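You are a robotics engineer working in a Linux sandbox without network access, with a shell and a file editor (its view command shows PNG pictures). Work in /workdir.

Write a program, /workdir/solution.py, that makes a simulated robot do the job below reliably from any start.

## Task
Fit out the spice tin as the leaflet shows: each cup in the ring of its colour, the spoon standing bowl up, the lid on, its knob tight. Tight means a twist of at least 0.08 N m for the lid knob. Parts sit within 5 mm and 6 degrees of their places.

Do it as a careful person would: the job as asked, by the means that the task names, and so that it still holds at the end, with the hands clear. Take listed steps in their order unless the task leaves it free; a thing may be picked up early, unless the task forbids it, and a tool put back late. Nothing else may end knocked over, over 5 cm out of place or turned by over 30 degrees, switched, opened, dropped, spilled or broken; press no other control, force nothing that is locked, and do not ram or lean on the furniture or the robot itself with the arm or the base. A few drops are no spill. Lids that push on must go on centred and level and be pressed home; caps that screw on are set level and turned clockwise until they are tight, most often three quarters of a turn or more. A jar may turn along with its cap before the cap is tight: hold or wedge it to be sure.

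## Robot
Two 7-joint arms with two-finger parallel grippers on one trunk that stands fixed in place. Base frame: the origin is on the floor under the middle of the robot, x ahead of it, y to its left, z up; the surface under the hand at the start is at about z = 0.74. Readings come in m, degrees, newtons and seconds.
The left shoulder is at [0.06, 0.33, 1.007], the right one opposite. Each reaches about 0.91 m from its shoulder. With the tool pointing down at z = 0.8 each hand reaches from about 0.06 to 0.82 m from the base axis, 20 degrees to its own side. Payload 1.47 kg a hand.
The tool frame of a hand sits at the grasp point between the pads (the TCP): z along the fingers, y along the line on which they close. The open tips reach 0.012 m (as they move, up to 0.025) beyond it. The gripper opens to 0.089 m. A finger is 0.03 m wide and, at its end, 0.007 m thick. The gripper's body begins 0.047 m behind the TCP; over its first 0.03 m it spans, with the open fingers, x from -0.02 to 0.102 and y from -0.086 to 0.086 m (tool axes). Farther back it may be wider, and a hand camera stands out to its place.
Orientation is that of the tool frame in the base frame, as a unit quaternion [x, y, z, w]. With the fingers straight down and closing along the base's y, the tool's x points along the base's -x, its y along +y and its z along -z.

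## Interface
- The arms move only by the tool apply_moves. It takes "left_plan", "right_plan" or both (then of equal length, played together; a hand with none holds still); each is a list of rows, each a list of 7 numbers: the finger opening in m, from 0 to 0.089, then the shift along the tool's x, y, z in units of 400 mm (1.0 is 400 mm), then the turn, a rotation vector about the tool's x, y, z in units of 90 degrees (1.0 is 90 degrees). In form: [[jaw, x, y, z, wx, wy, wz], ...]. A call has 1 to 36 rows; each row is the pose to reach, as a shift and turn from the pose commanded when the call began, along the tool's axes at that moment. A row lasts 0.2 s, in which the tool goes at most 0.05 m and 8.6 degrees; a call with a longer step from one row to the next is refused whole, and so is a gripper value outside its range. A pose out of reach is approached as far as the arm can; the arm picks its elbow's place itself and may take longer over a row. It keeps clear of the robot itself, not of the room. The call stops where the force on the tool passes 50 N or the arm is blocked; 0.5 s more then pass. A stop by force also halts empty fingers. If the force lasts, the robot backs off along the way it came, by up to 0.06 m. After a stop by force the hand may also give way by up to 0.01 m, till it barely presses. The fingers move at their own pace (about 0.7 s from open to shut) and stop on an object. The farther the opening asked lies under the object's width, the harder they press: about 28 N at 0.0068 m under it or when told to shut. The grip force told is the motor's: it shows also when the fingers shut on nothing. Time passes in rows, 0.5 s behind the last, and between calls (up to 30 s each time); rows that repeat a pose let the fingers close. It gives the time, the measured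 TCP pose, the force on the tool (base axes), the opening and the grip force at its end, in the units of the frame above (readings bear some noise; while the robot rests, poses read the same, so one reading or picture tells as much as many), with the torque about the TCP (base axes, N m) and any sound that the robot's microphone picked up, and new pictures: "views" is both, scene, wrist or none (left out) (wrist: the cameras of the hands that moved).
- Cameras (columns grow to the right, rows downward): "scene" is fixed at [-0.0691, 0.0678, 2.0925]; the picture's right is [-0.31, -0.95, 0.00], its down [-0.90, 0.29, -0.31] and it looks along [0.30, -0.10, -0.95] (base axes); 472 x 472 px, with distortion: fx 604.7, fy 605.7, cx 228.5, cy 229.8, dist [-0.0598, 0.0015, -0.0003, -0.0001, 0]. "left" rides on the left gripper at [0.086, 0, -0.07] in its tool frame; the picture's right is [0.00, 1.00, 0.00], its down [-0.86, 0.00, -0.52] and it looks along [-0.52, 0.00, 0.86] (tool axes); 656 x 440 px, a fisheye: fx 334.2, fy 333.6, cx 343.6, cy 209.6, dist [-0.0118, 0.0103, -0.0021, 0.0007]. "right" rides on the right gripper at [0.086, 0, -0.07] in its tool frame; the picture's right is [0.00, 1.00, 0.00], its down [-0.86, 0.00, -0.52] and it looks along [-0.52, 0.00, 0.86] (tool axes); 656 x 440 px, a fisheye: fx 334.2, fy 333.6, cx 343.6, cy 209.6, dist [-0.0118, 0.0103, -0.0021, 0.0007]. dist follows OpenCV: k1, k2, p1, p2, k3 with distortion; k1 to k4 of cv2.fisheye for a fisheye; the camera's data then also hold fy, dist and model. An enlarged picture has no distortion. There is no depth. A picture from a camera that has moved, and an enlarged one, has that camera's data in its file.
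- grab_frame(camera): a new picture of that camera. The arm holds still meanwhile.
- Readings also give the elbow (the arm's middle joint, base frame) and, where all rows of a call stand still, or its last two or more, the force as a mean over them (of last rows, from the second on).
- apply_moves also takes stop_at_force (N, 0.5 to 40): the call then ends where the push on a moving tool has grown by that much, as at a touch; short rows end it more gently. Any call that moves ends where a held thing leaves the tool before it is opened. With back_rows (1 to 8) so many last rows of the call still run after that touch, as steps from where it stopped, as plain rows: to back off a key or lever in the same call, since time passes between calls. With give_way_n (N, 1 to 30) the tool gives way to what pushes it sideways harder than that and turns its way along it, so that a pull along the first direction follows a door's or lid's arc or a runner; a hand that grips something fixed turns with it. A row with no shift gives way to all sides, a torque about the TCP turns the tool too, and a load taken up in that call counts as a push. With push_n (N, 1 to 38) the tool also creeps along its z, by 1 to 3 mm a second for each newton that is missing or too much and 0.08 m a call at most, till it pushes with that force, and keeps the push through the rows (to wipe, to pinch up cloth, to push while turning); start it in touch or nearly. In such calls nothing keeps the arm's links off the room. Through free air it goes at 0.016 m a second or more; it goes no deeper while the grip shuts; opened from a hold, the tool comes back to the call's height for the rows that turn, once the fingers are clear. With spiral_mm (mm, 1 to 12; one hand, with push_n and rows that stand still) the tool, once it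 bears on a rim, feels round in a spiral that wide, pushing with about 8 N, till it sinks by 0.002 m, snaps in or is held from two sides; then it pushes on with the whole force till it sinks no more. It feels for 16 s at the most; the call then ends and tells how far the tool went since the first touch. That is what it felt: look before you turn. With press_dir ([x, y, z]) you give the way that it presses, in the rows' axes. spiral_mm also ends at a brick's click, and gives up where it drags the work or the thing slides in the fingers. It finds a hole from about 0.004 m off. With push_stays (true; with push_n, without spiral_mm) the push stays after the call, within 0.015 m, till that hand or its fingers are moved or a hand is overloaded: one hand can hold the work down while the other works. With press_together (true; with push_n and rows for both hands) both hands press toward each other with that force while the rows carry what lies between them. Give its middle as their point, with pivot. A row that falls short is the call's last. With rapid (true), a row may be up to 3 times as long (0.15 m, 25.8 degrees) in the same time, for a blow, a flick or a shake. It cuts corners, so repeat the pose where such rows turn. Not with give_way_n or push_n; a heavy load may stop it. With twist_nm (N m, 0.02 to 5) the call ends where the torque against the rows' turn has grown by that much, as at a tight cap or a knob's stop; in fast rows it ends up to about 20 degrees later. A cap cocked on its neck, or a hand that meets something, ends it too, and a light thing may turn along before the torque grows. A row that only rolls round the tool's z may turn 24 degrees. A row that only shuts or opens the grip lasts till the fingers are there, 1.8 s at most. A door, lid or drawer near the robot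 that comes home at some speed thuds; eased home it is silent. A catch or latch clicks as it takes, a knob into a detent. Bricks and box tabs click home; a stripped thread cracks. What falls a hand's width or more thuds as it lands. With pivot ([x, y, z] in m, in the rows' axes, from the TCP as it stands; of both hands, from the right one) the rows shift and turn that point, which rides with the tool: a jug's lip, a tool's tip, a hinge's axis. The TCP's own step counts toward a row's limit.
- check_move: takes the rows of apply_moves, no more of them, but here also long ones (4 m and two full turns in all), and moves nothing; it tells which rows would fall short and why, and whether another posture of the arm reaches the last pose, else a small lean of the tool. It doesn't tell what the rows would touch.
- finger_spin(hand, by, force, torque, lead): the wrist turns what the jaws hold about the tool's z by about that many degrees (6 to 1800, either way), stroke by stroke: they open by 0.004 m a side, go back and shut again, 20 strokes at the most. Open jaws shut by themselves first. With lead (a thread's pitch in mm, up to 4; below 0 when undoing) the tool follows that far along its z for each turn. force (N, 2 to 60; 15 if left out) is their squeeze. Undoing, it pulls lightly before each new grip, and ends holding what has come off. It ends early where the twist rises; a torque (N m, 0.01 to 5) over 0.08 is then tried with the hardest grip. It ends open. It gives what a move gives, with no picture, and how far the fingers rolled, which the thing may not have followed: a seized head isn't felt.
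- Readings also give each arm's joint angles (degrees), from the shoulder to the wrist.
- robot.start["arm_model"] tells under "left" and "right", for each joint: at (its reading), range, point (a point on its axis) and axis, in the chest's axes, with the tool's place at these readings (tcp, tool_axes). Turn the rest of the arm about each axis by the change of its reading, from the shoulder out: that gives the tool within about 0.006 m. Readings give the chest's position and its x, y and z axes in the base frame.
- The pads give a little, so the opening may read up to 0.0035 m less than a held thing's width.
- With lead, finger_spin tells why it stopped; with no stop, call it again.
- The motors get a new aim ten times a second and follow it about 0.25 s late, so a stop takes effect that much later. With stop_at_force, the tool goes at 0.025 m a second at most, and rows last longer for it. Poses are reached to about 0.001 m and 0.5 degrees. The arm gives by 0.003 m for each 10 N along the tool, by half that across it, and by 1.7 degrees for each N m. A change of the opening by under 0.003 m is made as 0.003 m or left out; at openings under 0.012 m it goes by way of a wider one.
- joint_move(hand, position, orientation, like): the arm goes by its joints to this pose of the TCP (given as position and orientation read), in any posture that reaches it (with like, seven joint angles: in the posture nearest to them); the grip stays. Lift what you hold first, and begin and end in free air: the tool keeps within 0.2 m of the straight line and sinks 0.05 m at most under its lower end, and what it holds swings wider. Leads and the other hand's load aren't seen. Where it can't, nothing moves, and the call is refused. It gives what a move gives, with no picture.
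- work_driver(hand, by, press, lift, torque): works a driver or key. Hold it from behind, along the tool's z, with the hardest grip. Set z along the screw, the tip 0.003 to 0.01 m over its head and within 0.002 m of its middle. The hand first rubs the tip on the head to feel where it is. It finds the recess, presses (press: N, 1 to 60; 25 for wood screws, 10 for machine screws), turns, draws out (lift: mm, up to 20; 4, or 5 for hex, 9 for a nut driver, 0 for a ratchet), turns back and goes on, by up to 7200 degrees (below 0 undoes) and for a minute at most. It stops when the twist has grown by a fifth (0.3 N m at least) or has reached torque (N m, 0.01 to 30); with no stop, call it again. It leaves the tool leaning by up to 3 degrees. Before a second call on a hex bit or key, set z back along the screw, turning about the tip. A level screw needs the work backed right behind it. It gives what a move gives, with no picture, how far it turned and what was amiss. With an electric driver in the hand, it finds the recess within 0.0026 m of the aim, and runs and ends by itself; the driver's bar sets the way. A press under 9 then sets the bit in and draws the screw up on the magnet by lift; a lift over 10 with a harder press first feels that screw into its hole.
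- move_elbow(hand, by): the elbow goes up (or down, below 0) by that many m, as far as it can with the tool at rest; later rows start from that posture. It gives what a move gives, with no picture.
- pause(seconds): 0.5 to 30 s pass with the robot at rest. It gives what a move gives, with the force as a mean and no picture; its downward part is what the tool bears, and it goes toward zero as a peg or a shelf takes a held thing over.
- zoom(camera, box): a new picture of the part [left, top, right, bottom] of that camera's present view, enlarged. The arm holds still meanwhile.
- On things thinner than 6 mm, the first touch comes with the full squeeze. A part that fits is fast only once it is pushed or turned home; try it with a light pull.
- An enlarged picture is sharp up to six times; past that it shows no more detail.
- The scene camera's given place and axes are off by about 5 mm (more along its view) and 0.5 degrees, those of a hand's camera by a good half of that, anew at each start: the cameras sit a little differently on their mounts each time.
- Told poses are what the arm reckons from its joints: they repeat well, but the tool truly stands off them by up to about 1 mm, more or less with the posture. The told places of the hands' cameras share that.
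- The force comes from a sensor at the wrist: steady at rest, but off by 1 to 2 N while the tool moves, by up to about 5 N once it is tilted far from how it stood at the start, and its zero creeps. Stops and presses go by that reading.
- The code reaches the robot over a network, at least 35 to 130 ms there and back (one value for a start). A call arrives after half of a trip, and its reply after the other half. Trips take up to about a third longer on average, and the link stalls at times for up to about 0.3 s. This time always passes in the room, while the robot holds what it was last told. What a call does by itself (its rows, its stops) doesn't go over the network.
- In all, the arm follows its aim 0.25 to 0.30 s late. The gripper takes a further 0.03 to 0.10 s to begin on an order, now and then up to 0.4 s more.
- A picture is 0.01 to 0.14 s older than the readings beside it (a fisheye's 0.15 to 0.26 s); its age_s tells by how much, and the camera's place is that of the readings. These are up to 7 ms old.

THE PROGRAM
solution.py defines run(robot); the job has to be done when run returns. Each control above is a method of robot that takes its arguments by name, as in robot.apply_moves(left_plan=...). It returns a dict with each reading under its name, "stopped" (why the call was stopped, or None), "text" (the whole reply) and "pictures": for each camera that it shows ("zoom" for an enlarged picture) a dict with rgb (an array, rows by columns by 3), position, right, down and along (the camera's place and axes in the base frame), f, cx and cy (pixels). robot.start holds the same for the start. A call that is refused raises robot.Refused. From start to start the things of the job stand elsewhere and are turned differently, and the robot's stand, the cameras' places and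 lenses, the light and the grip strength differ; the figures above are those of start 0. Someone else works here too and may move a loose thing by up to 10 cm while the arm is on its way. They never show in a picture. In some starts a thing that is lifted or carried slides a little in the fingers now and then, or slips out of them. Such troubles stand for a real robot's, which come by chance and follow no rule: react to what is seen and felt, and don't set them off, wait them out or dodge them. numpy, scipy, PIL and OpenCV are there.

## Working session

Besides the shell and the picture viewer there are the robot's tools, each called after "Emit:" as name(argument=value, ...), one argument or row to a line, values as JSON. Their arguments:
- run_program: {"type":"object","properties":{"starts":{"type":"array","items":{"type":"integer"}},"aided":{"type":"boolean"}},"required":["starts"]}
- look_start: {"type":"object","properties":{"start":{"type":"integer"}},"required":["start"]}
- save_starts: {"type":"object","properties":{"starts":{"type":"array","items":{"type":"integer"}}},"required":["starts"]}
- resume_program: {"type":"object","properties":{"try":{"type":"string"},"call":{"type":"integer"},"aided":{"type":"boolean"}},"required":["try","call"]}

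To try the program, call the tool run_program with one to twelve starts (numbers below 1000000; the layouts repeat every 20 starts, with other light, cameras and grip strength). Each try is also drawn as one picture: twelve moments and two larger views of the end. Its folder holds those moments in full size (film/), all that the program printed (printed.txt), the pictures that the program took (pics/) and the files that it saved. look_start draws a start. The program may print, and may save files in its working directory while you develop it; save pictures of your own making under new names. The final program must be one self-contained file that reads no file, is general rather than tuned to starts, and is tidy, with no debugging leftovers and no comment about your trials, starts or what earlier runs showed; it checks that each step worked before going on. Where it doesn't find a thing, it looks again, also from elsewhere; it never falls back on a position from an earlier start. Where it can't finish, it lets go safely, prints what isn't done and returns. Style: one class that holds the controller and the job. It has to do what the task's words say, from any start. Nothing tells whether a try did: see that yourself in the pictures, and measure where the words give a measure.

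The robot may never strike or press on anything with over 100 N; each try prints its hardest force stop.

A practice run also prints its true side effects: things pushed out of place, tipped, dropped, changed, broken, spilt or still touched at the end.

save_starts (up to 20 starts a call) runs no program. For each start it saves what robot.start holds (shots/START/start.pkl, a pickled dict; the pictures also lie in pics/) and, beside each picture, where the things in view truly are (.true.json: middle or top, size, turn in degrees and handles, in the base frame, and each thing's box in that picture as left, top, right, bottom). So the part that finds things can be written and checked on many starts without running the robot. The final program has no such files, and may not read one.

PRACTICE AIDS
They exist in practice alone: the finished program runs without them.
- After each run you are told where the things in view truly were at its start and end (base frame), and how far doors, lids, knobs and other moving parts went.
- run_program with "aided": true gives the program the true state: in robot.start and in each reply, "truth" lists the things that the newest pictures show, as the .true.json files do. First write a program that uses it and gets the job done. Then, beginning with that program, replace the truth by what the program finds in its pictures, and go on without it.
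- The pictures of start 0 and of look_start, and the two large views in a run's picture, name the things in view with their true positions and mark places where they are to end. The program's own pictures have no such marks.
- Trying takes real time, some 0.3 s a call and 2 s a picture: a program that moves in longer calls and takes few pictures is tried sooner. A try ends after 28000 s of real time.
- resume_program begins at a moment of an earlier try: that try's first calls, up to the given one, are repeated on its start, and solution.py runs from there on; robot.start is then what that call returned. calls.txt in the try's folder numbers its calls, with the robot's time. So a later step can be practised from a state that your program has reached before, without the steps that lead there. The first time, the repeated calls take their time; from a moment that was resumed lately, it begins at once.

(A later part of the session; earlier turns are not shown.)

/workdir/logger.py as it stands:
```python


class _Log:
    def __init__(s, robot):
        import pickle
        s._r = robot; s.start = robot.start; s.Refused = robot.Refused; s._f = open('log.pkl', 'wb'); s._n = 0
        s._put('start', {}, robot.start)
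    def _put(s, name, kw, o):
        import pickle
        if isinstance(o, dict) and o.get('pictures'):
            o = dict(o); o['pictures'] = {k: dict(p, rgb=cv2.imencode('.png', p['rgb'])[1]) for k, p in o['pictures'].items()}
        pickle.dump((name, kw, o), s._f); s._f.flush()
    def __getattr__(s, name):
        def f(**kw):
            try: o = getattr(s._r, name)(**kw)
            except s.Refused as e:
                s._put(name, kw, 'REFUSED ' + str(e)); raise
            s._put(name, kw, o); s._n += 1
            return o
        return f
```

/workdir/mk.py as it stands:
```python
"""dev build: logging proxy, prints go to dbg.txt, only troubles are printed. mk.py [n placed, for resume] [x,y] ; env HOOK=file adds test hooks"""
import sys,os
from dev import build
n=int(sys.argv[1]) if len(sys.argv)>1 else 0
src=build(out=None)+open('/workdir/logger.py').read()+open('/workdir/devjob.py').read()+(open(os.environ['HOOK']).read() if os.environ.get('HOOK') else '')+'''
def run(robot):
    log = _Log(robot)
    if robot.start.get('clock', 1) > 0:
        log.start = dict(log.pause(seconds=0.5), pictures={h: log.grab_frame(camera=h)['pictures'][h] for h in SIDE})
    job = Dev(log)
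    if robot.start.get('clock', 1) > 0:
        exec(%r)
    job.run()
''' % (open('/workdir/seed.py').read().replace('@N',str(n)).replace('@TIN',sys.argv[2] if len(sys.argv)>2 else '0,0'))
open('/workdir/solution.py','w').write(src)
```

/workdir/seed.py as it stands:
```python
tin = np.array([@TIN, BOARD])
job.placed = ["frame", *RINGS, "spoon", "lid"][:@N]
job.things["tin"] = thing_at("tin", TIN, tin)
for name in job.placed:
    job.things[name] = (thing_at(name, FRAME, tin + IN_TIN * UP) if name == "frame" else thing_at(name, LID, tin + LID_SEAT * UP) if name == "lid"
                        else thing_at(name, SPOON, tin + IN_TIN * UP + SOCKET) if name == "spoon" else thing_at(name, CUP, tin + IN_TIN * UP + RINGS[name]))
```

```bash
cd /workdir && cat src/g_job.py; cat runs/023_start231/dbg.txt | head -80
```

```text
    # ------------------------------------------------------------------ taking stock

    def survey(self):
        """Looks over the whole table with both hands, each time from other places, and takes stock."""
        places = SURVEY + SURVEY_SHIFTS[self.surveys % len(SURVEY_SHIFTS)]
        self.surveys += 1
        for hand in SIDE:
            here = self.pose(hand)[0]
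            if here[0] > 0.45:
                self.go(hand, [0.45, here[1], max(here[2], PARKING[2])], rest=0)
            self.park(hand)
        views = []
        for hand in SIDE:
            own = []
            for place in places * [1, SIDE[hand], 1]:
                self.travel(hand, place, tool_pose(90 * SIDE[hand]), OPEN, 0.02)
                own.append(self.picture(hand))
            if hand not in self.calibrated and self.calibrate(own) > 0.6:
                self.calibrated.add(hand)
            views += own
        self.things = {name: thing for name, thing in self.things.items() if name in ("tin", "holder", *self.placed)}
        self.find_tin(views)
        self.find_loose_parts(views)
        standing = [thing.position[:2] for thing in self.things.values() if abs(thing.position[2] - BOARD) < 0.004]
        if self.board is None and len(standing) > 5:
            self.board = Delaunay(standing)

    def find_tin(self, views):
        """Finds the tin and its lid; what has been put into the tin goes with it."""
        before = self.things.get("tin")
        self.find(self.candidates("tin", TIN, views, 3, spare=self.things), views)
        tin = self.need("tin")
        lids = [] if "lid" in self.placed else self.candidates("lid", LID, views, 3)
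        if "spoon" in self.placed:
            lids += self.candidates("lid", LID, views, 2, BOARD + LID_SEAT, self.things)
        self.find(lids, views, TIPS)
        lid = self.things.get("lid")
        if lid and lid.position[2] > BOARD + LID_SEAT / 2:
            self.things["tin"] = thing_at("tin", TIN, [*lid.position[:2], BOARD]) if self.lid_is_on() else before
        elif "frame" in self.placed:
            self.things["frame"].position = tin.position + IN_TIN * UP
            self.follow_frame(views)

    def find_loose_parts(self, views):
        if "frame" not in self.placed:
            self.find_frame(views)
        self.find_cups(views, [colour for colour in RINGS if colour not in self.placed])
        knobs = self.candidates("knob", KNOB, views, 6) + self.candidates("knob", KNOB, views, 2, TABLE)
        if "lid" in self.placed:
            knobs += [thing_at("knob", KNOB, [*self.things["lid"].position[:2], BOARD + height])
                      for height in (KNOB_START, KNOB_SEAT)]
        self.find(knobs, views)
        holders = [self.things["holder"]] if "holder" in self.things else []
        self.find(holders + self.candidates("holder", HOLDER, views, 15), views)
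        if "holder" in self.things and "spoon" not in self.placed:
            self.things["spoon"] = thing_at("spoon", SPOON, self.things["holder"].position)

    def need(self, *names):
        for name in names:
            if name not in self.things:
                raise Trouble(f"{name} is not found")
        return self.things[names[0]]

    def confirm(self, thing, view, free=SLIDES, reaches=WIDE):
        """Fits a thing where it is believed to be."""
        return self.proven(self.fit(thing, [view], free, reaches))

    def follow_frame(self, views):
        """Measures the frame in the tin anew, with the cups that stand in it."""
        cups = [colour for colour in RINGS if colour in self.placed]
        frame = self.things["frame"]
        rims = [circle(0.0242, CUP.height, 32, centre=RINGS[colour][:2], kind=BRIGHT_LINE) for colour in cups]
        filled = part(FRAME.radius, FRAME.height, FRAME.sure, [FRAME.rows, *rims])
        found = self.proven(self.fit(thing_at("frame", filled, frame.position, frame.rotation), views, SLIDES + SPINS))
        frame.position, frame.rotation = found.position, found.rotation
        for colour in cups:
            self.things[colour].position = self.in_frame(RINGS[colour])
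        return frame

    def in_frame(self, place):
        return self.things["frame"].position + self.things["frame"].rotation @ place

    def aim_in_frame(self, place, view):
        self.follow_frame([view])
        return self.in_frame(place)

    @staticmethod
    def sits(thing, foot):
        """Whether a thing stands upright at its place."""
        return apart(thing.position, foot) < 0.0045 and abs(thing.position[2] - foot[2]) < 0.005 \
            and tilt_of(thing.rotation) < (6 if thing.part is CUP else 2.5)

    def lid_is_on(self):
        """Whether the lid lies level at the height that it has when it is pressed home."""
        lid = self.things["lid"]
        return self.sits(lid, [*lid.position[:2], BOARD + LID_SEAT])

    # ------------------------------------------------------------------ the job

    def put_frame(self):
        frame, tin = self.need("frame", "tin"), self.things["tin"]
        if not self.sits(frame, tin.position + IN_TIN * UP) or abs(bearing(frame.rotation[:, 0])) > 4:
            way = self.choose([self.option(hand, frame, frame.rotation @ tool_pose(yaw), yaw=yaw,
                                           cost=self.strain(hand, tin.position, tool_pose(yaw)))
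                               for hand in SIDE for yaw in range(0, 360, 60)])
            self.take("frame", way)

            def aim(view):
                self.things["tin"] = self.confirm(self.things["tin"], view)
                return self.things["tin"].position + IN_TIN * UP

            foot = self.bring(tin.position, way.yaw, aim)
            self.release("frame", way.hand)
            self.reach(way.hand, [*foot[:2], BOARD + 0.13], slack=0.006, rest=2)
            frame = self.confirm(thing_at("frame", FRAME, foot), self.picture(way.hand), TIPS + SPINS)
            if not self.sits(frame, foot) or abs(bearing(frame.rotation[:, 0])) > 4:
                raise Trouble("it doesn't lie flat in the tin")
        self.things["frame"] = thing_at("frame", FRAME, [*frame.position[:2], BOARD + IN_TIN],
                                        turn(UP, bearing(frame.rotation[:, 0])))

    def ways_to_cup(self, colour):
        """The grips on a cup, each with the yaw at which the fingers then fit between the ring's neighbours."""
        cup, ring = self.things[colour], self.in_frame(RINGS[colour])
        outward = ring - self.things["frame"].position
        ends = ([(bearing(outward), 0.006), (bearing(-outward), -0.006)] if RINGS[colour].any()
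                else [(yaw, 0.0) for yaw in range(0, 360, 30)])
        leaning = tilt_of(cup.rotation) > 7
        for hand in SIDE:
            cost, yaw, aside = min((self.strain(hand, ring, tool_pose(yaw)), yaw, aside) for yaw, aside in ends)
            relay = cost > 8
            cost = min(cost, 8) + 0.3 * self.parked(hand)
            for turned in range(0, 360, 15):
                matched = tool_pose(turned, lean_of(cup.rotation[:, 2]) * leaning)
                for pitch in (0, -10, 10, -20, 20) if leaning else (0,):
                    rotation = matched @ turn([0, 1, 0], pitch)
                    if pitch == 0 or tilt_of(rotation) < tilt_of(matched) - 0.8 * abs(pitch):
                        extra = 5 * bool(pitch) + abs(wrap(turned - yaw)) / 400
                        yield self.option(hand, cup, rotation, cost + extra, 0.0 if pitch else aside,
                                          yaw=yaw, relay=relay or bool(pitch))

    def put_cup(self, colour):
        """Puts a cup into its ring; one that is gripped askew or by the far arm is first stood on a bare place."""
        if self.sits(self.need(colour), self.in_frame(RINGS[colour])):
            return
        for _ in range(3):
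            way = self.choose(self.ways_to_cup(colour))
            hand = way.hand
            self.take(colour, way)
            if not way.relay and tilt_of(self.held.origin.rotation) > 3:
                self.reach(hand, self.pose(hand)[0], slack=0.01)
                self.look_in_hand(self.picture(hand))
            if not way.relay and tilt_of(self.held.rotation) < 6:
                break
            self.set_down(self.free_spot(colour))
        else:
            raise Trouble("it doesn't sit straight in the fingers")
        ring = self.bring(self.in_frame(RINGS[colour]), way.yaw, partial(self.aim_in_frame, RINGS[colour]))
        self.release(colour, hand)
        self.reach(hand, [*self.pose(hand)[0][:2], BOARD + 0.13], jaw=GRIPS[colour].opening, slack=0.006, rest=2)
        self.things[colour] = self.confirm(thing_at(colour, CUP, ring), self.picture(hand))
        if not self.sits(self.things[colour], ring):
            raise Trouble("it doesn't stand in its ring")

    def look_down(self, hand, hole, yaw):
        """An enlarged view of a hole and what stands in it, from almost straight above."""
        rotation = tool_pose(yaw)
        self.travel(hand, [*(hole - 0.06 * rotation[:, 0])[:2], BOARD + 0.12], rotation, OPEN, 0.004)
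        return self.picture(hand, hole + 0.025 * UP, 0.035)

    def spoon_in(self, hole, view):
        """The spoon as it stands or leans in a hole, or None."""
        leans = [LEVEL] + [turn(heading(direction), 7) for direction in range(0, 360, 60)]
        upright, *leaning = [self.fit(spoon_at(hole, lean), [view], LEANS + SPINS, (8, 5, 3, 2, 2)) for lean in leans]
        found = best_of(leaning) if best_of(leaning).score > upright.score + 0.05 else upright
        return found if found.score > SPOON.sure and tilt_of(found.rotation) < 17 else None

    def take_spoon(self, way, hole, spoon):
        """Pinches the bowl by its faces, which sets it straight across them; a lean along them is allowed for."""
        lean = -np.degrees(np.arcsin(spoon.rotation[1, 2]))
        spoon = self.things["spoon"] = spoon_at(hole, turn([1, 0, 0], lean if abs(lean) > 3.5 else 0.0))
        self.take("spoon", self.option(way.hand, spoon, way.rotation, aside=way.aside), lambda *_: spoon)

    def put_spoon(self):
        """Moves the spoon from its holder into the frame's socket, or sets it in anew if it leans there."""
        holder, socket = self.need("holder"), self.in_frame(SOCKET)
        inward = self.things["frame"].position - socket
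        way = self.choose([self.option(hand, self.things["spoon"], tool_pose(yaw),
                                       self.strain(hand, socket, tool_pose(yaw)),
                                       -0.008 * np.sign(tool_pose(yaw)[:, 0] @ inward), yaw=yaw)
                           for hand in SIDE for yaw in (-90, 90)])
        hand = way.hand
        view = self.look_down(hand, socket, way.yaw)
        frame = self.follow_frame([self.picture(hand)])
        found = self.fit(thing_at("socket", SOCKET_TOP, self.in_frame(SOCKET)), [view], SLIDES, ENLARGED)
        place = (found.position - frame.position) @ frame.rotation if found.score > SOCKET_TOP.sure else SOCKET
        in_socket = self.spoon_in(self.in_frame(place), view)
        view = self.look_down(hand, holder.position, way.yaw)
        holder = self.things["holder"] = self.confirm(holder, view, reaches=ENLARGED)
        in_holder = self.spoon_in(holder.position, view)
        if in_holder:
            self.take_spoon(way, holder.position, in_holder)
        elif not in_socket:
            raise Trouble("spoon is not found")
        elif tilt_of(in_socket.rotation) > 4.5:
            self.take_spoon(way, self.in_frame(place) + 0.005 * UP, in_socket)
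        if self.held:
            socket = self.bring(socket, way.yaw, partial(self.aim_in_frame, place))
            self.release("spoon", hand)
            in_socket = self.spoon_in(socket, self.look_down(hand, socket, way.yaw))
            if not in_socket or tilt_of(in_socket.rotation) > 4.5:
                raise Trouble("it doesn't stand upright in its socket")
        self.things["spoon"] = in_socket

    def ways_round(self, thing, goal):
        """The grips on a round thing that is to go to a place, each with the best yaw there."""
        lean = lean_of(thing.rotation[:, 2]) * (tilt_of(thing.rotation) > 3)
        for hand in SIDE:
            cost, yaw = min((self.strain(hand, goal, tool_pose(yaw)), yaw) for yaw in range(0, 360, 15))
            for turned in range(0, 360, 15):
                yield self.option(hand, thing, tool_pose(turned, lean), cost + abs(wrap(turned - yaw)) / 400, yaw=yaw)

    def put_lid(self):
        """Puts the lid on, carrying it by its stud, and presses it home."""
        lid, tin = self.need("lid"), self.things["tin"]
        if self.lid_is_on():
            return
        way = self.choose(self.ways_round(lid, tin.position))
        hand, rotation = way.hand, tool_pose(way.yaw)
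        if apart(lid.position, tin.position) > TIN.radius:
            self.travel(hand, tin.position + 0.02 * rotation[:, 0] + 0.14 * UP, rotation, OPEN, 0.01)
            view = self.picture(hand)
            tin = self.things["tin"] = self.confirm(tin, view)
            self.follow_frame([view])
        frame = self.things["frame"]
        place = (tin.position + LID_SEAT * UP - frame.position) @ frame.rotation
        self.take("lid", way)
        seat = self.bring(tin.position, way.yaw, partial(self.aim_in_frame, place))
        self.roll(hand, 0, 6, push_n=15)
        self.release("lid", hand)
        self.reach(hand, seat + 0.02 * rotation[:, 0] + 0.11 * UP, jaw=OPEN, slack=0.01, rest=2)
        self.things["lid"] = self.confirm(thing_at("lid", LID, seat), self.picture(hand), TIPS)
        if not self.lid_is_on():
            raise Trouble("it doesn't sit home on the tin")

    def put_knob(self):
        """Sets the knob on the lid's stud, unless it is there already, and screws it tight."""
        knob = self.need("knob")
        self.things["lid"] = thing_at("lid", LID, [*self.things["lid"].position[:2], BOARD + LID_SEAT])
        stud = self.things["lid"].position + (KNOB_START - LID_SEAT) * UP
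        way = self.choose(self.ways_round(knob, stud))
        hand, yaw = way.hand, self.easy_yaw(way.hand, stud) + STROKE / 2

        def aim(view):
            self.things["lid"] = self.confirm(self.things["lid"], view)
            return np.r_[self.things["lid"].position[:2], stud[2]]

        if apart(knob.position, stud) < 0.005:
            self.travel(hand, [*stud[:2], BOARD + 0.15], tool_pose(yaw), GRIPS["knob"].opening)
            stud = np.r_[aim(self.picture(hand))[:2], BOARD + KNOB_SEAT + 0.002]
            self.go(hand, self.grip_place(thing_at("knob", KNOB, stud), tool_pose(yaw)), step=0.005, stop_at_force=4)
            self.pinch("knob", hand)
        else:
            self.take("knob", way)
            stud, self.screwed = self.bring(stud, yaw, aim), 0.0
        self.held = None
        self.screw_on(hand, yaw)
        self.release("knob", hand)
        self.reach(hand, [*stud[:2], BOARD + 0.15], jaw=OPEN, slack=0.01, rest=2)
        seat = np.r_[stud[:2], BOARD + KNOB_SEAT]
        self.things["knob"] = self.confirm(thing_at("knob", KNOB, seat), self.picture(hand), RISES)

    def screw_on(self, hand, yaw):
        """Turns the knob down its stud, pushing so that the lid can't turn along, then tightens it."""
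        start = self.pose(hand)[0] + self.screwed / 360 * PITCH * UP

        def rolled():
            return (yaw - yaw_and_lean(self.pose(hand)[1])[0] + 30) % 360 - 30

        for _ in range(14):
            self.roll(hand, 0, 3, push_n=10)
            free = self.roll(hand, STROKE, STROKE // 10, push_n=10, twist_nm=0.06)
            self.screwed += rolled()
            self.fingers(hand, 0.045)
            self.roll(hand, -rolled(), int(abs(rolled()) / 20) + 1)
            self.reach(hand, start - self.screwed / 360 * PITCH * UP, tool_pose(yaw))
            rest = self.state[hand + "_moment"][2]
            self.pinch("knob", hand)
            if not free and self.screwed > LEAST_TURN and self.tighten(hand, rest):
                return
        raise Trouble("it doesn't get tight")

    def tighten(self, hand, rest):
        """Turns on in small steps till the wrist's twist, less its reading at rest, shows the knob tight."""
        self.roll(hand, 0, 4, push_n=14)
        for _ in range(20):
            self.roll(hand, 3, 2, 2, push_n=14)
            twist = self.state[hand + "_moment"][2] - rest
            if twist > TIGHT:
                break
        return twist > 0.8 * TIGHT

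    def attempt(self, name, step):
        """Does a step; when it goes wrong, frees the hands, takes stock and begins it anew."""
        for count in range(ATTEMPTS):
            try:
                if count or not self.surveys:
                    self.let_go()
                    self.survey()
                step()
                return True
            except (Trouble, self.robot.Refused) as trouble:
                print(f"Step '{name}': {trouble}.")
        return False

    def put_down_here(self):
        if self.holding():
            hand = self.held.hand
            self.go(hand, [*self.pose(hand)[0][:2], TABLE], step=0.005, stop_at_force=5)
            self.release(self.held.name, hand)

    def withdraw(self):
        """Lets go of whatever is held and takes both hands clear of the table."""
        for step in (self.let_go, self.put_down_here, partial(self.park, "left"), partial(self.park, "right")):
            try:
                step()
            except (Trouble, self.robot.Refused) as trouble:
                print(f"While withdrawing: {trouble}.")

    def run(self):
        steps = {"frame": self.put_frame, **{colour: partial(self.put_cup, colour) for colour in RINGS},
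                 "spoon": self.put_spoon, "lid": self.put_lid, "knob": self.put_knob}
        for name, step in steps.items():
            if name not in self.placed:
                if not self.attempt(name, step):
                    break
                self.placed.append(name)
        self.withdraw()
        missing = [name for name in steps if name not in self.placed]
        print("Not done: " + ", ".join(missing) if missing else "The spice tin is fitted out.")


def run(robot):
    SpiceTinJob(robot).run()
348    fit frame [ 0.5568 -0.0604  0.752 ] tilt 0.0 s 0.68/2.62
348    survey tin [ 0.556  -0.0595  0.749 ] tilt 0.0 s 0.62/4.62; frame [ 0.5568 -0.0604  0.752 ] tilt 0.0 s -1.00/-1.00; yellow [ 0.5568 -0.0604  0.752 ] tilt 0.0 s -1.00/-1.00; orange [ 0.5045 -0.0898  0.752 ] tilt 0.0 s -1.00/-1.00; white [ 5.574e-01 -4.000e-04  7.520e-01] tilt 0.0 s -1.00/-1.00; red [ 0.6084 -0.0909  0.752 ] tilt 0.0 s -1.00/-1.00; brown [ 0.5561 -0.1204  0.752 ] tilt 0.0 s -1.00/-1.00; black [ 0.5051 -0.0298  0.752 ] tilt 0.0 s -1.00/-1.00; green [ 0.609  -0.0309  0.752 ] tilt 0.0 s -1.00/-1.00; lid [ 0.5568 -0.3045  0.7486] tilt 0.1 s 0.95/4.09; knob [0.4605 0.0683 0.749 ] tilt 0.0 s 0.76/2.95; holder [ 0.4614 -0.1844  0.749 ] tilt 0.0 s 0.58/4.30; spoon [ 0.4614 -0.1844  0.749 ] tilt 0.0 s -1.00/-1.00
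348    way right 0.0 -90 
361    fit frame [ 0.5568 -0.0606  0.752 ] tilt 0.0 s 0.53/0.25
361    spoon_in [ 0.5187 -0.1267  0.752 ] None
363    fit holder [ 0.4612 -0.1851  0.749 ] tilt 0.0 s 0.44/0.82
363    spoon_in [ 0.4612 -0.1851  0.749 ] ('spoon [ 0.4612 -0.186   0.7491] tilt 7.6 s 0.38/4.50', array([0.2, 7.6]))
374    fit frame [ 0.5569 -0.0608  0.752 ] tilt 0.0 s 0.63/0.62
379    lower spoon -0.0037 [0.0, -0.4, 0.3]
384    spoon_in [ 0.5185 -0.1267  0.752 ] ('spoon [ 0.5186 -0.1268  0.752 ] tilt 0.3 s 0.51/6.25', array([-0.2,  0.2]))
384    way right 0.2 -255 
392    fit tin [ 0.5562 -0.0603  0.749 ] tilt 0.0 s 0.75/0.86
392    fit frame [ 0.5573 -0.0616  0.752 ] tilt 0.0 s 0.63/0.60
395    fit lid [ 0.556 -0.305  0.749] tilt 0.0 s 0.77/0.88
396    fit lid [ 0.5563 -0.3051  0.749 ] tilt 0.0 s 0.81/0.75
398    fit lid [ 0.5561 -0.3054  0.749 ] tilt 0.0 s 0.80/0.67
405    hand [-0.   0.1 -0.5] lid [ 0.5575 -0.0609  0.8299] tilt 0.1 s 0.79/0.67
405    fit frame [ 0.5572 -0.0612  0.752 ] tilt 0.0 s 0.49/0.53
408    lower lid 0.0003 [-0.3, -0.3, 0.6]
415    fit lid [ 0.5572 -0.0597  0.7991] tilt 0.2 s 0.81/0.98
415    way right 0.5 -240 
418    fit knob [0.4614 0.0676 0.749 ] tilt 0.0 s 0.69/0.67
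420    fit knob [0.461  0.0681 0.749 ] tilt 0.0 s 0.57/0.70
422    fit knob [0.4613 0.0677 0.749 ] tilt 0.0 s 0.50/0.71
434    hand [ 0.6 -0.1 -0.8] knob [ 0.5572 -0.0602  0.8462] tilt 0.1 s 0.55/0.42
434    fit lid [ 0.5571 -0.0593  0.799 ] tilt 0.0 s 0.78/0.84
438    lower knob 0.0 [-0.7, -0.5, 1.1]
547    tight 1419 0.15
551    fit knob [ 0.5582 -0.0601  0.8132] tilt 0.0 s 0.61/0.69
556 The spice tin is fitted out.
```

```bash
cd /workdir && python3 mk.py && rm -rf src_v4 && cp -r src src_v4 && cat dry.py | head -80 && cat devjob.py
```

```text
"""kinematic dry run: real survey pictures, later fits return their guess"""
from dev import *
exec(build(out=None))
class Mock:
    class Refused(Exception): pass
    def __init__(s,folder):
        log=load_log(folder); s.start=log[0][2]; s.st={k:v for k,v in s.start.items() if k!='pictures'}; s.folder=folder; s.t=0; s.n=0; s.pics=0; s.twist=0
    def apply_moves(s,**kw):
        h='left' if 'left_plan' in kw else 'right'; rows=np.array(kw[h+'_plan']); assert 1<=len(rows)<=36,len(rows)
        p=np.array(s.st[h+'_position']); R=Rotation.from_quat(s.st[h+'_orientation']).as_matrix()
        d=np.diff(np.vstack([np.zeros(7),rows]),axis=0); assert np.linalg.norm(d[:,1:4],axis=1).max()*.4<=.05
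        Rs=Rotation.from_rotvec(np.vstack([np.zeros(3),rows[:,4:]])*np.pi/2); ang=np.degrees((Rs[:-1].inv()*Rs[1:]).magnitude()).max()
        assert ang<=(24 if not rows[:,1:6].any() else 8.6),ang
        assert 0<=rows[-1,0]<=.089
        p=p+R@rows[-1,1:4]*.4; R=R@Rs[-1].as_matrix(); stopped=None; j=s.job
        if 'stop_at_force' in kw and j.held and len(rows)<22: p=p+[0,0,.004*(j.held.name!='spoon')]
        if 'twist_nm' in kw:
            s.twist+=1; stopped='twist' if s.twist>=7 else None
        s.st[h+'_moment']=[0,0,.2 if kw.get('push_n')==14 else 0]
        s.st[h+'_position']=p.tolist(); s.st[h+'_orientation']=Rotation.from_matrix(R).as_quat().tolist()
        w=[g.width for n,g in GRIPS.items() if g.squeeze==rows[-1,0] and n==s.cur]
        s.st[h+'_finger_gap']=w[0] if w else rows[-1,0]
        ja=list(s.st[h+'_joint angles']); ja[6]=SIDE[h]*wrap(yaw_and_lean(R)[0]-j.easy_yaw(h,p)); s.st[h+'_joint angles']=ja
        s.st['clock']+=.2*len(rows)+.6; s.n+=1
        return dict(s.st,stopped=stopped)
    def check_move(s,**kw): s.n+=1; return dict(text='every row is in reach')
    def grab_frame(s,camera): s.pics+=1; return dict(pictures={camera:s.start['pictures'][camera]})
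    def zoom(s,camera,box): s.pics+=1; assert box[0]>=0 and box[1]>=0 and box[2]<656 and box[3]<440,box; return dict(pictures={'zoom':s.start['pictures'][camera]})
class Dry(SpiceTinJob):
    real=False
    def find_tin(s,views):
        jj,vs=views_of(s.robot.folder,SpiceTinJob); s.mount=jj.mount; s.real=True; s.vs=vs[2:12]; super().find_tin(s.vs)
    def find_loose_parts(s,views):
        t=time.time(); super().find_loose_parts(s.vs); s.real=False; builtins.print(f'{time.time()-t:.1f}s',' '.join(f"{n}:{getattr(t,'score',0):.2f}" for n,t in s.things.items()))
    def calibrate(s,v): return 1
    def fit(s,g,views,*a,**k):
        if s.real: return super().fit(g,views,*a,**k)
        t=SimpleNamespace(**vars(g)); t.score=t.seen=1; return t
    def spoon_in(s,h,v): return spoon_at(h,LEVEL)
    def band_misfits(s,c,v): return super().band_misfits(c,v) if s.real else np.zeros(7)
    def take(s,name,*a,**k): s.robot.cur=name; return super().take(name,*a,**k)
import builtins
def print(*a): builtins.print(*a,end=' |')
for f in sys.argv[1:]:
    m=Mock(f'runs/013_start{f}'); m.cur=None; j=m.job=Dry(m); j.run(); builtins.print('\n',f,m.st['clock'],m.n,m.pics)

import builtins
_dbg = []
_clock = [0]
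def print(*a):
    if not _dbg: _dbg.append(open('dbg.txt', 'w'))
    t = ' '.join(str(x) for x in a); _dbg[0].write(f'{_clock[0]:.0f} ' + t + '\n'); _dbg[0].flush()
    if not t.startswith(' '): builtins.print(f'{_clock[0]:.0f} ' + t[:100])
def _show(t): return f"{t.name} {t.position.round(4)} tilt {tilt_of(t.rotation):.1f} s {getattr(t,'score',-1):.2f}/{getattr(t,'seen',-1):.2f}"
class Dev(SpiceTinJob):
    def call(s, c, **k):
        r = super().call(c, **k); _clock[0] = s.state['clock']
        if c == 'move_elbow': print('elbow moved')
        return r
    def proven(s, f):
        print('   fit', _show(f)); return SpiceTinJob.proven(f)
    def survey(s):
        try: super().survey()
        finally: print('   survey', '; '.join(_show(t) for t in s.things.values()))
    def lower(s, foot, yaw):
        r = super().lower(foot, yaw); print('   lower', s.held.name, round(r, 4), s.state[s.held.hand + '_ft_force'])
        if r > GRIPS[s.held.name].play: print('early touch', s.held.name, round(r, 4))
        return r
    def look_in_hand(s, v):
        a = s.held.offset; super().look_in_hand(v); print('   hand', ((s.held.offset - a) * 1000).round(1), _show(s.things[s.held.name]))
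    def tighten(s, hand, rest):
        r = super().tighten(hand, rest); print('   tight', round(s.screwed), round(s.state[hand + '_moment'][2] - rest, 3)); return r
    def choose(s, o):
        w = super().choose(o); print('   way', w.hand, round(w.cost, 1), round(yaw_and_lean(w.rotation)[0]), getattr(w, 'relay', '')); return w
    def set_down(s, foot):
        print('set down', s.held.name, foot.round(3)); super().set_down(foot)
    def spoon_in(s, hole, v):
        t = super().spoon_in(hole, v); print('   spoon_in', hole.round(4), t and (_show(t), np.degrees(t.rotation[:2, 2]).round(1))); return t
```

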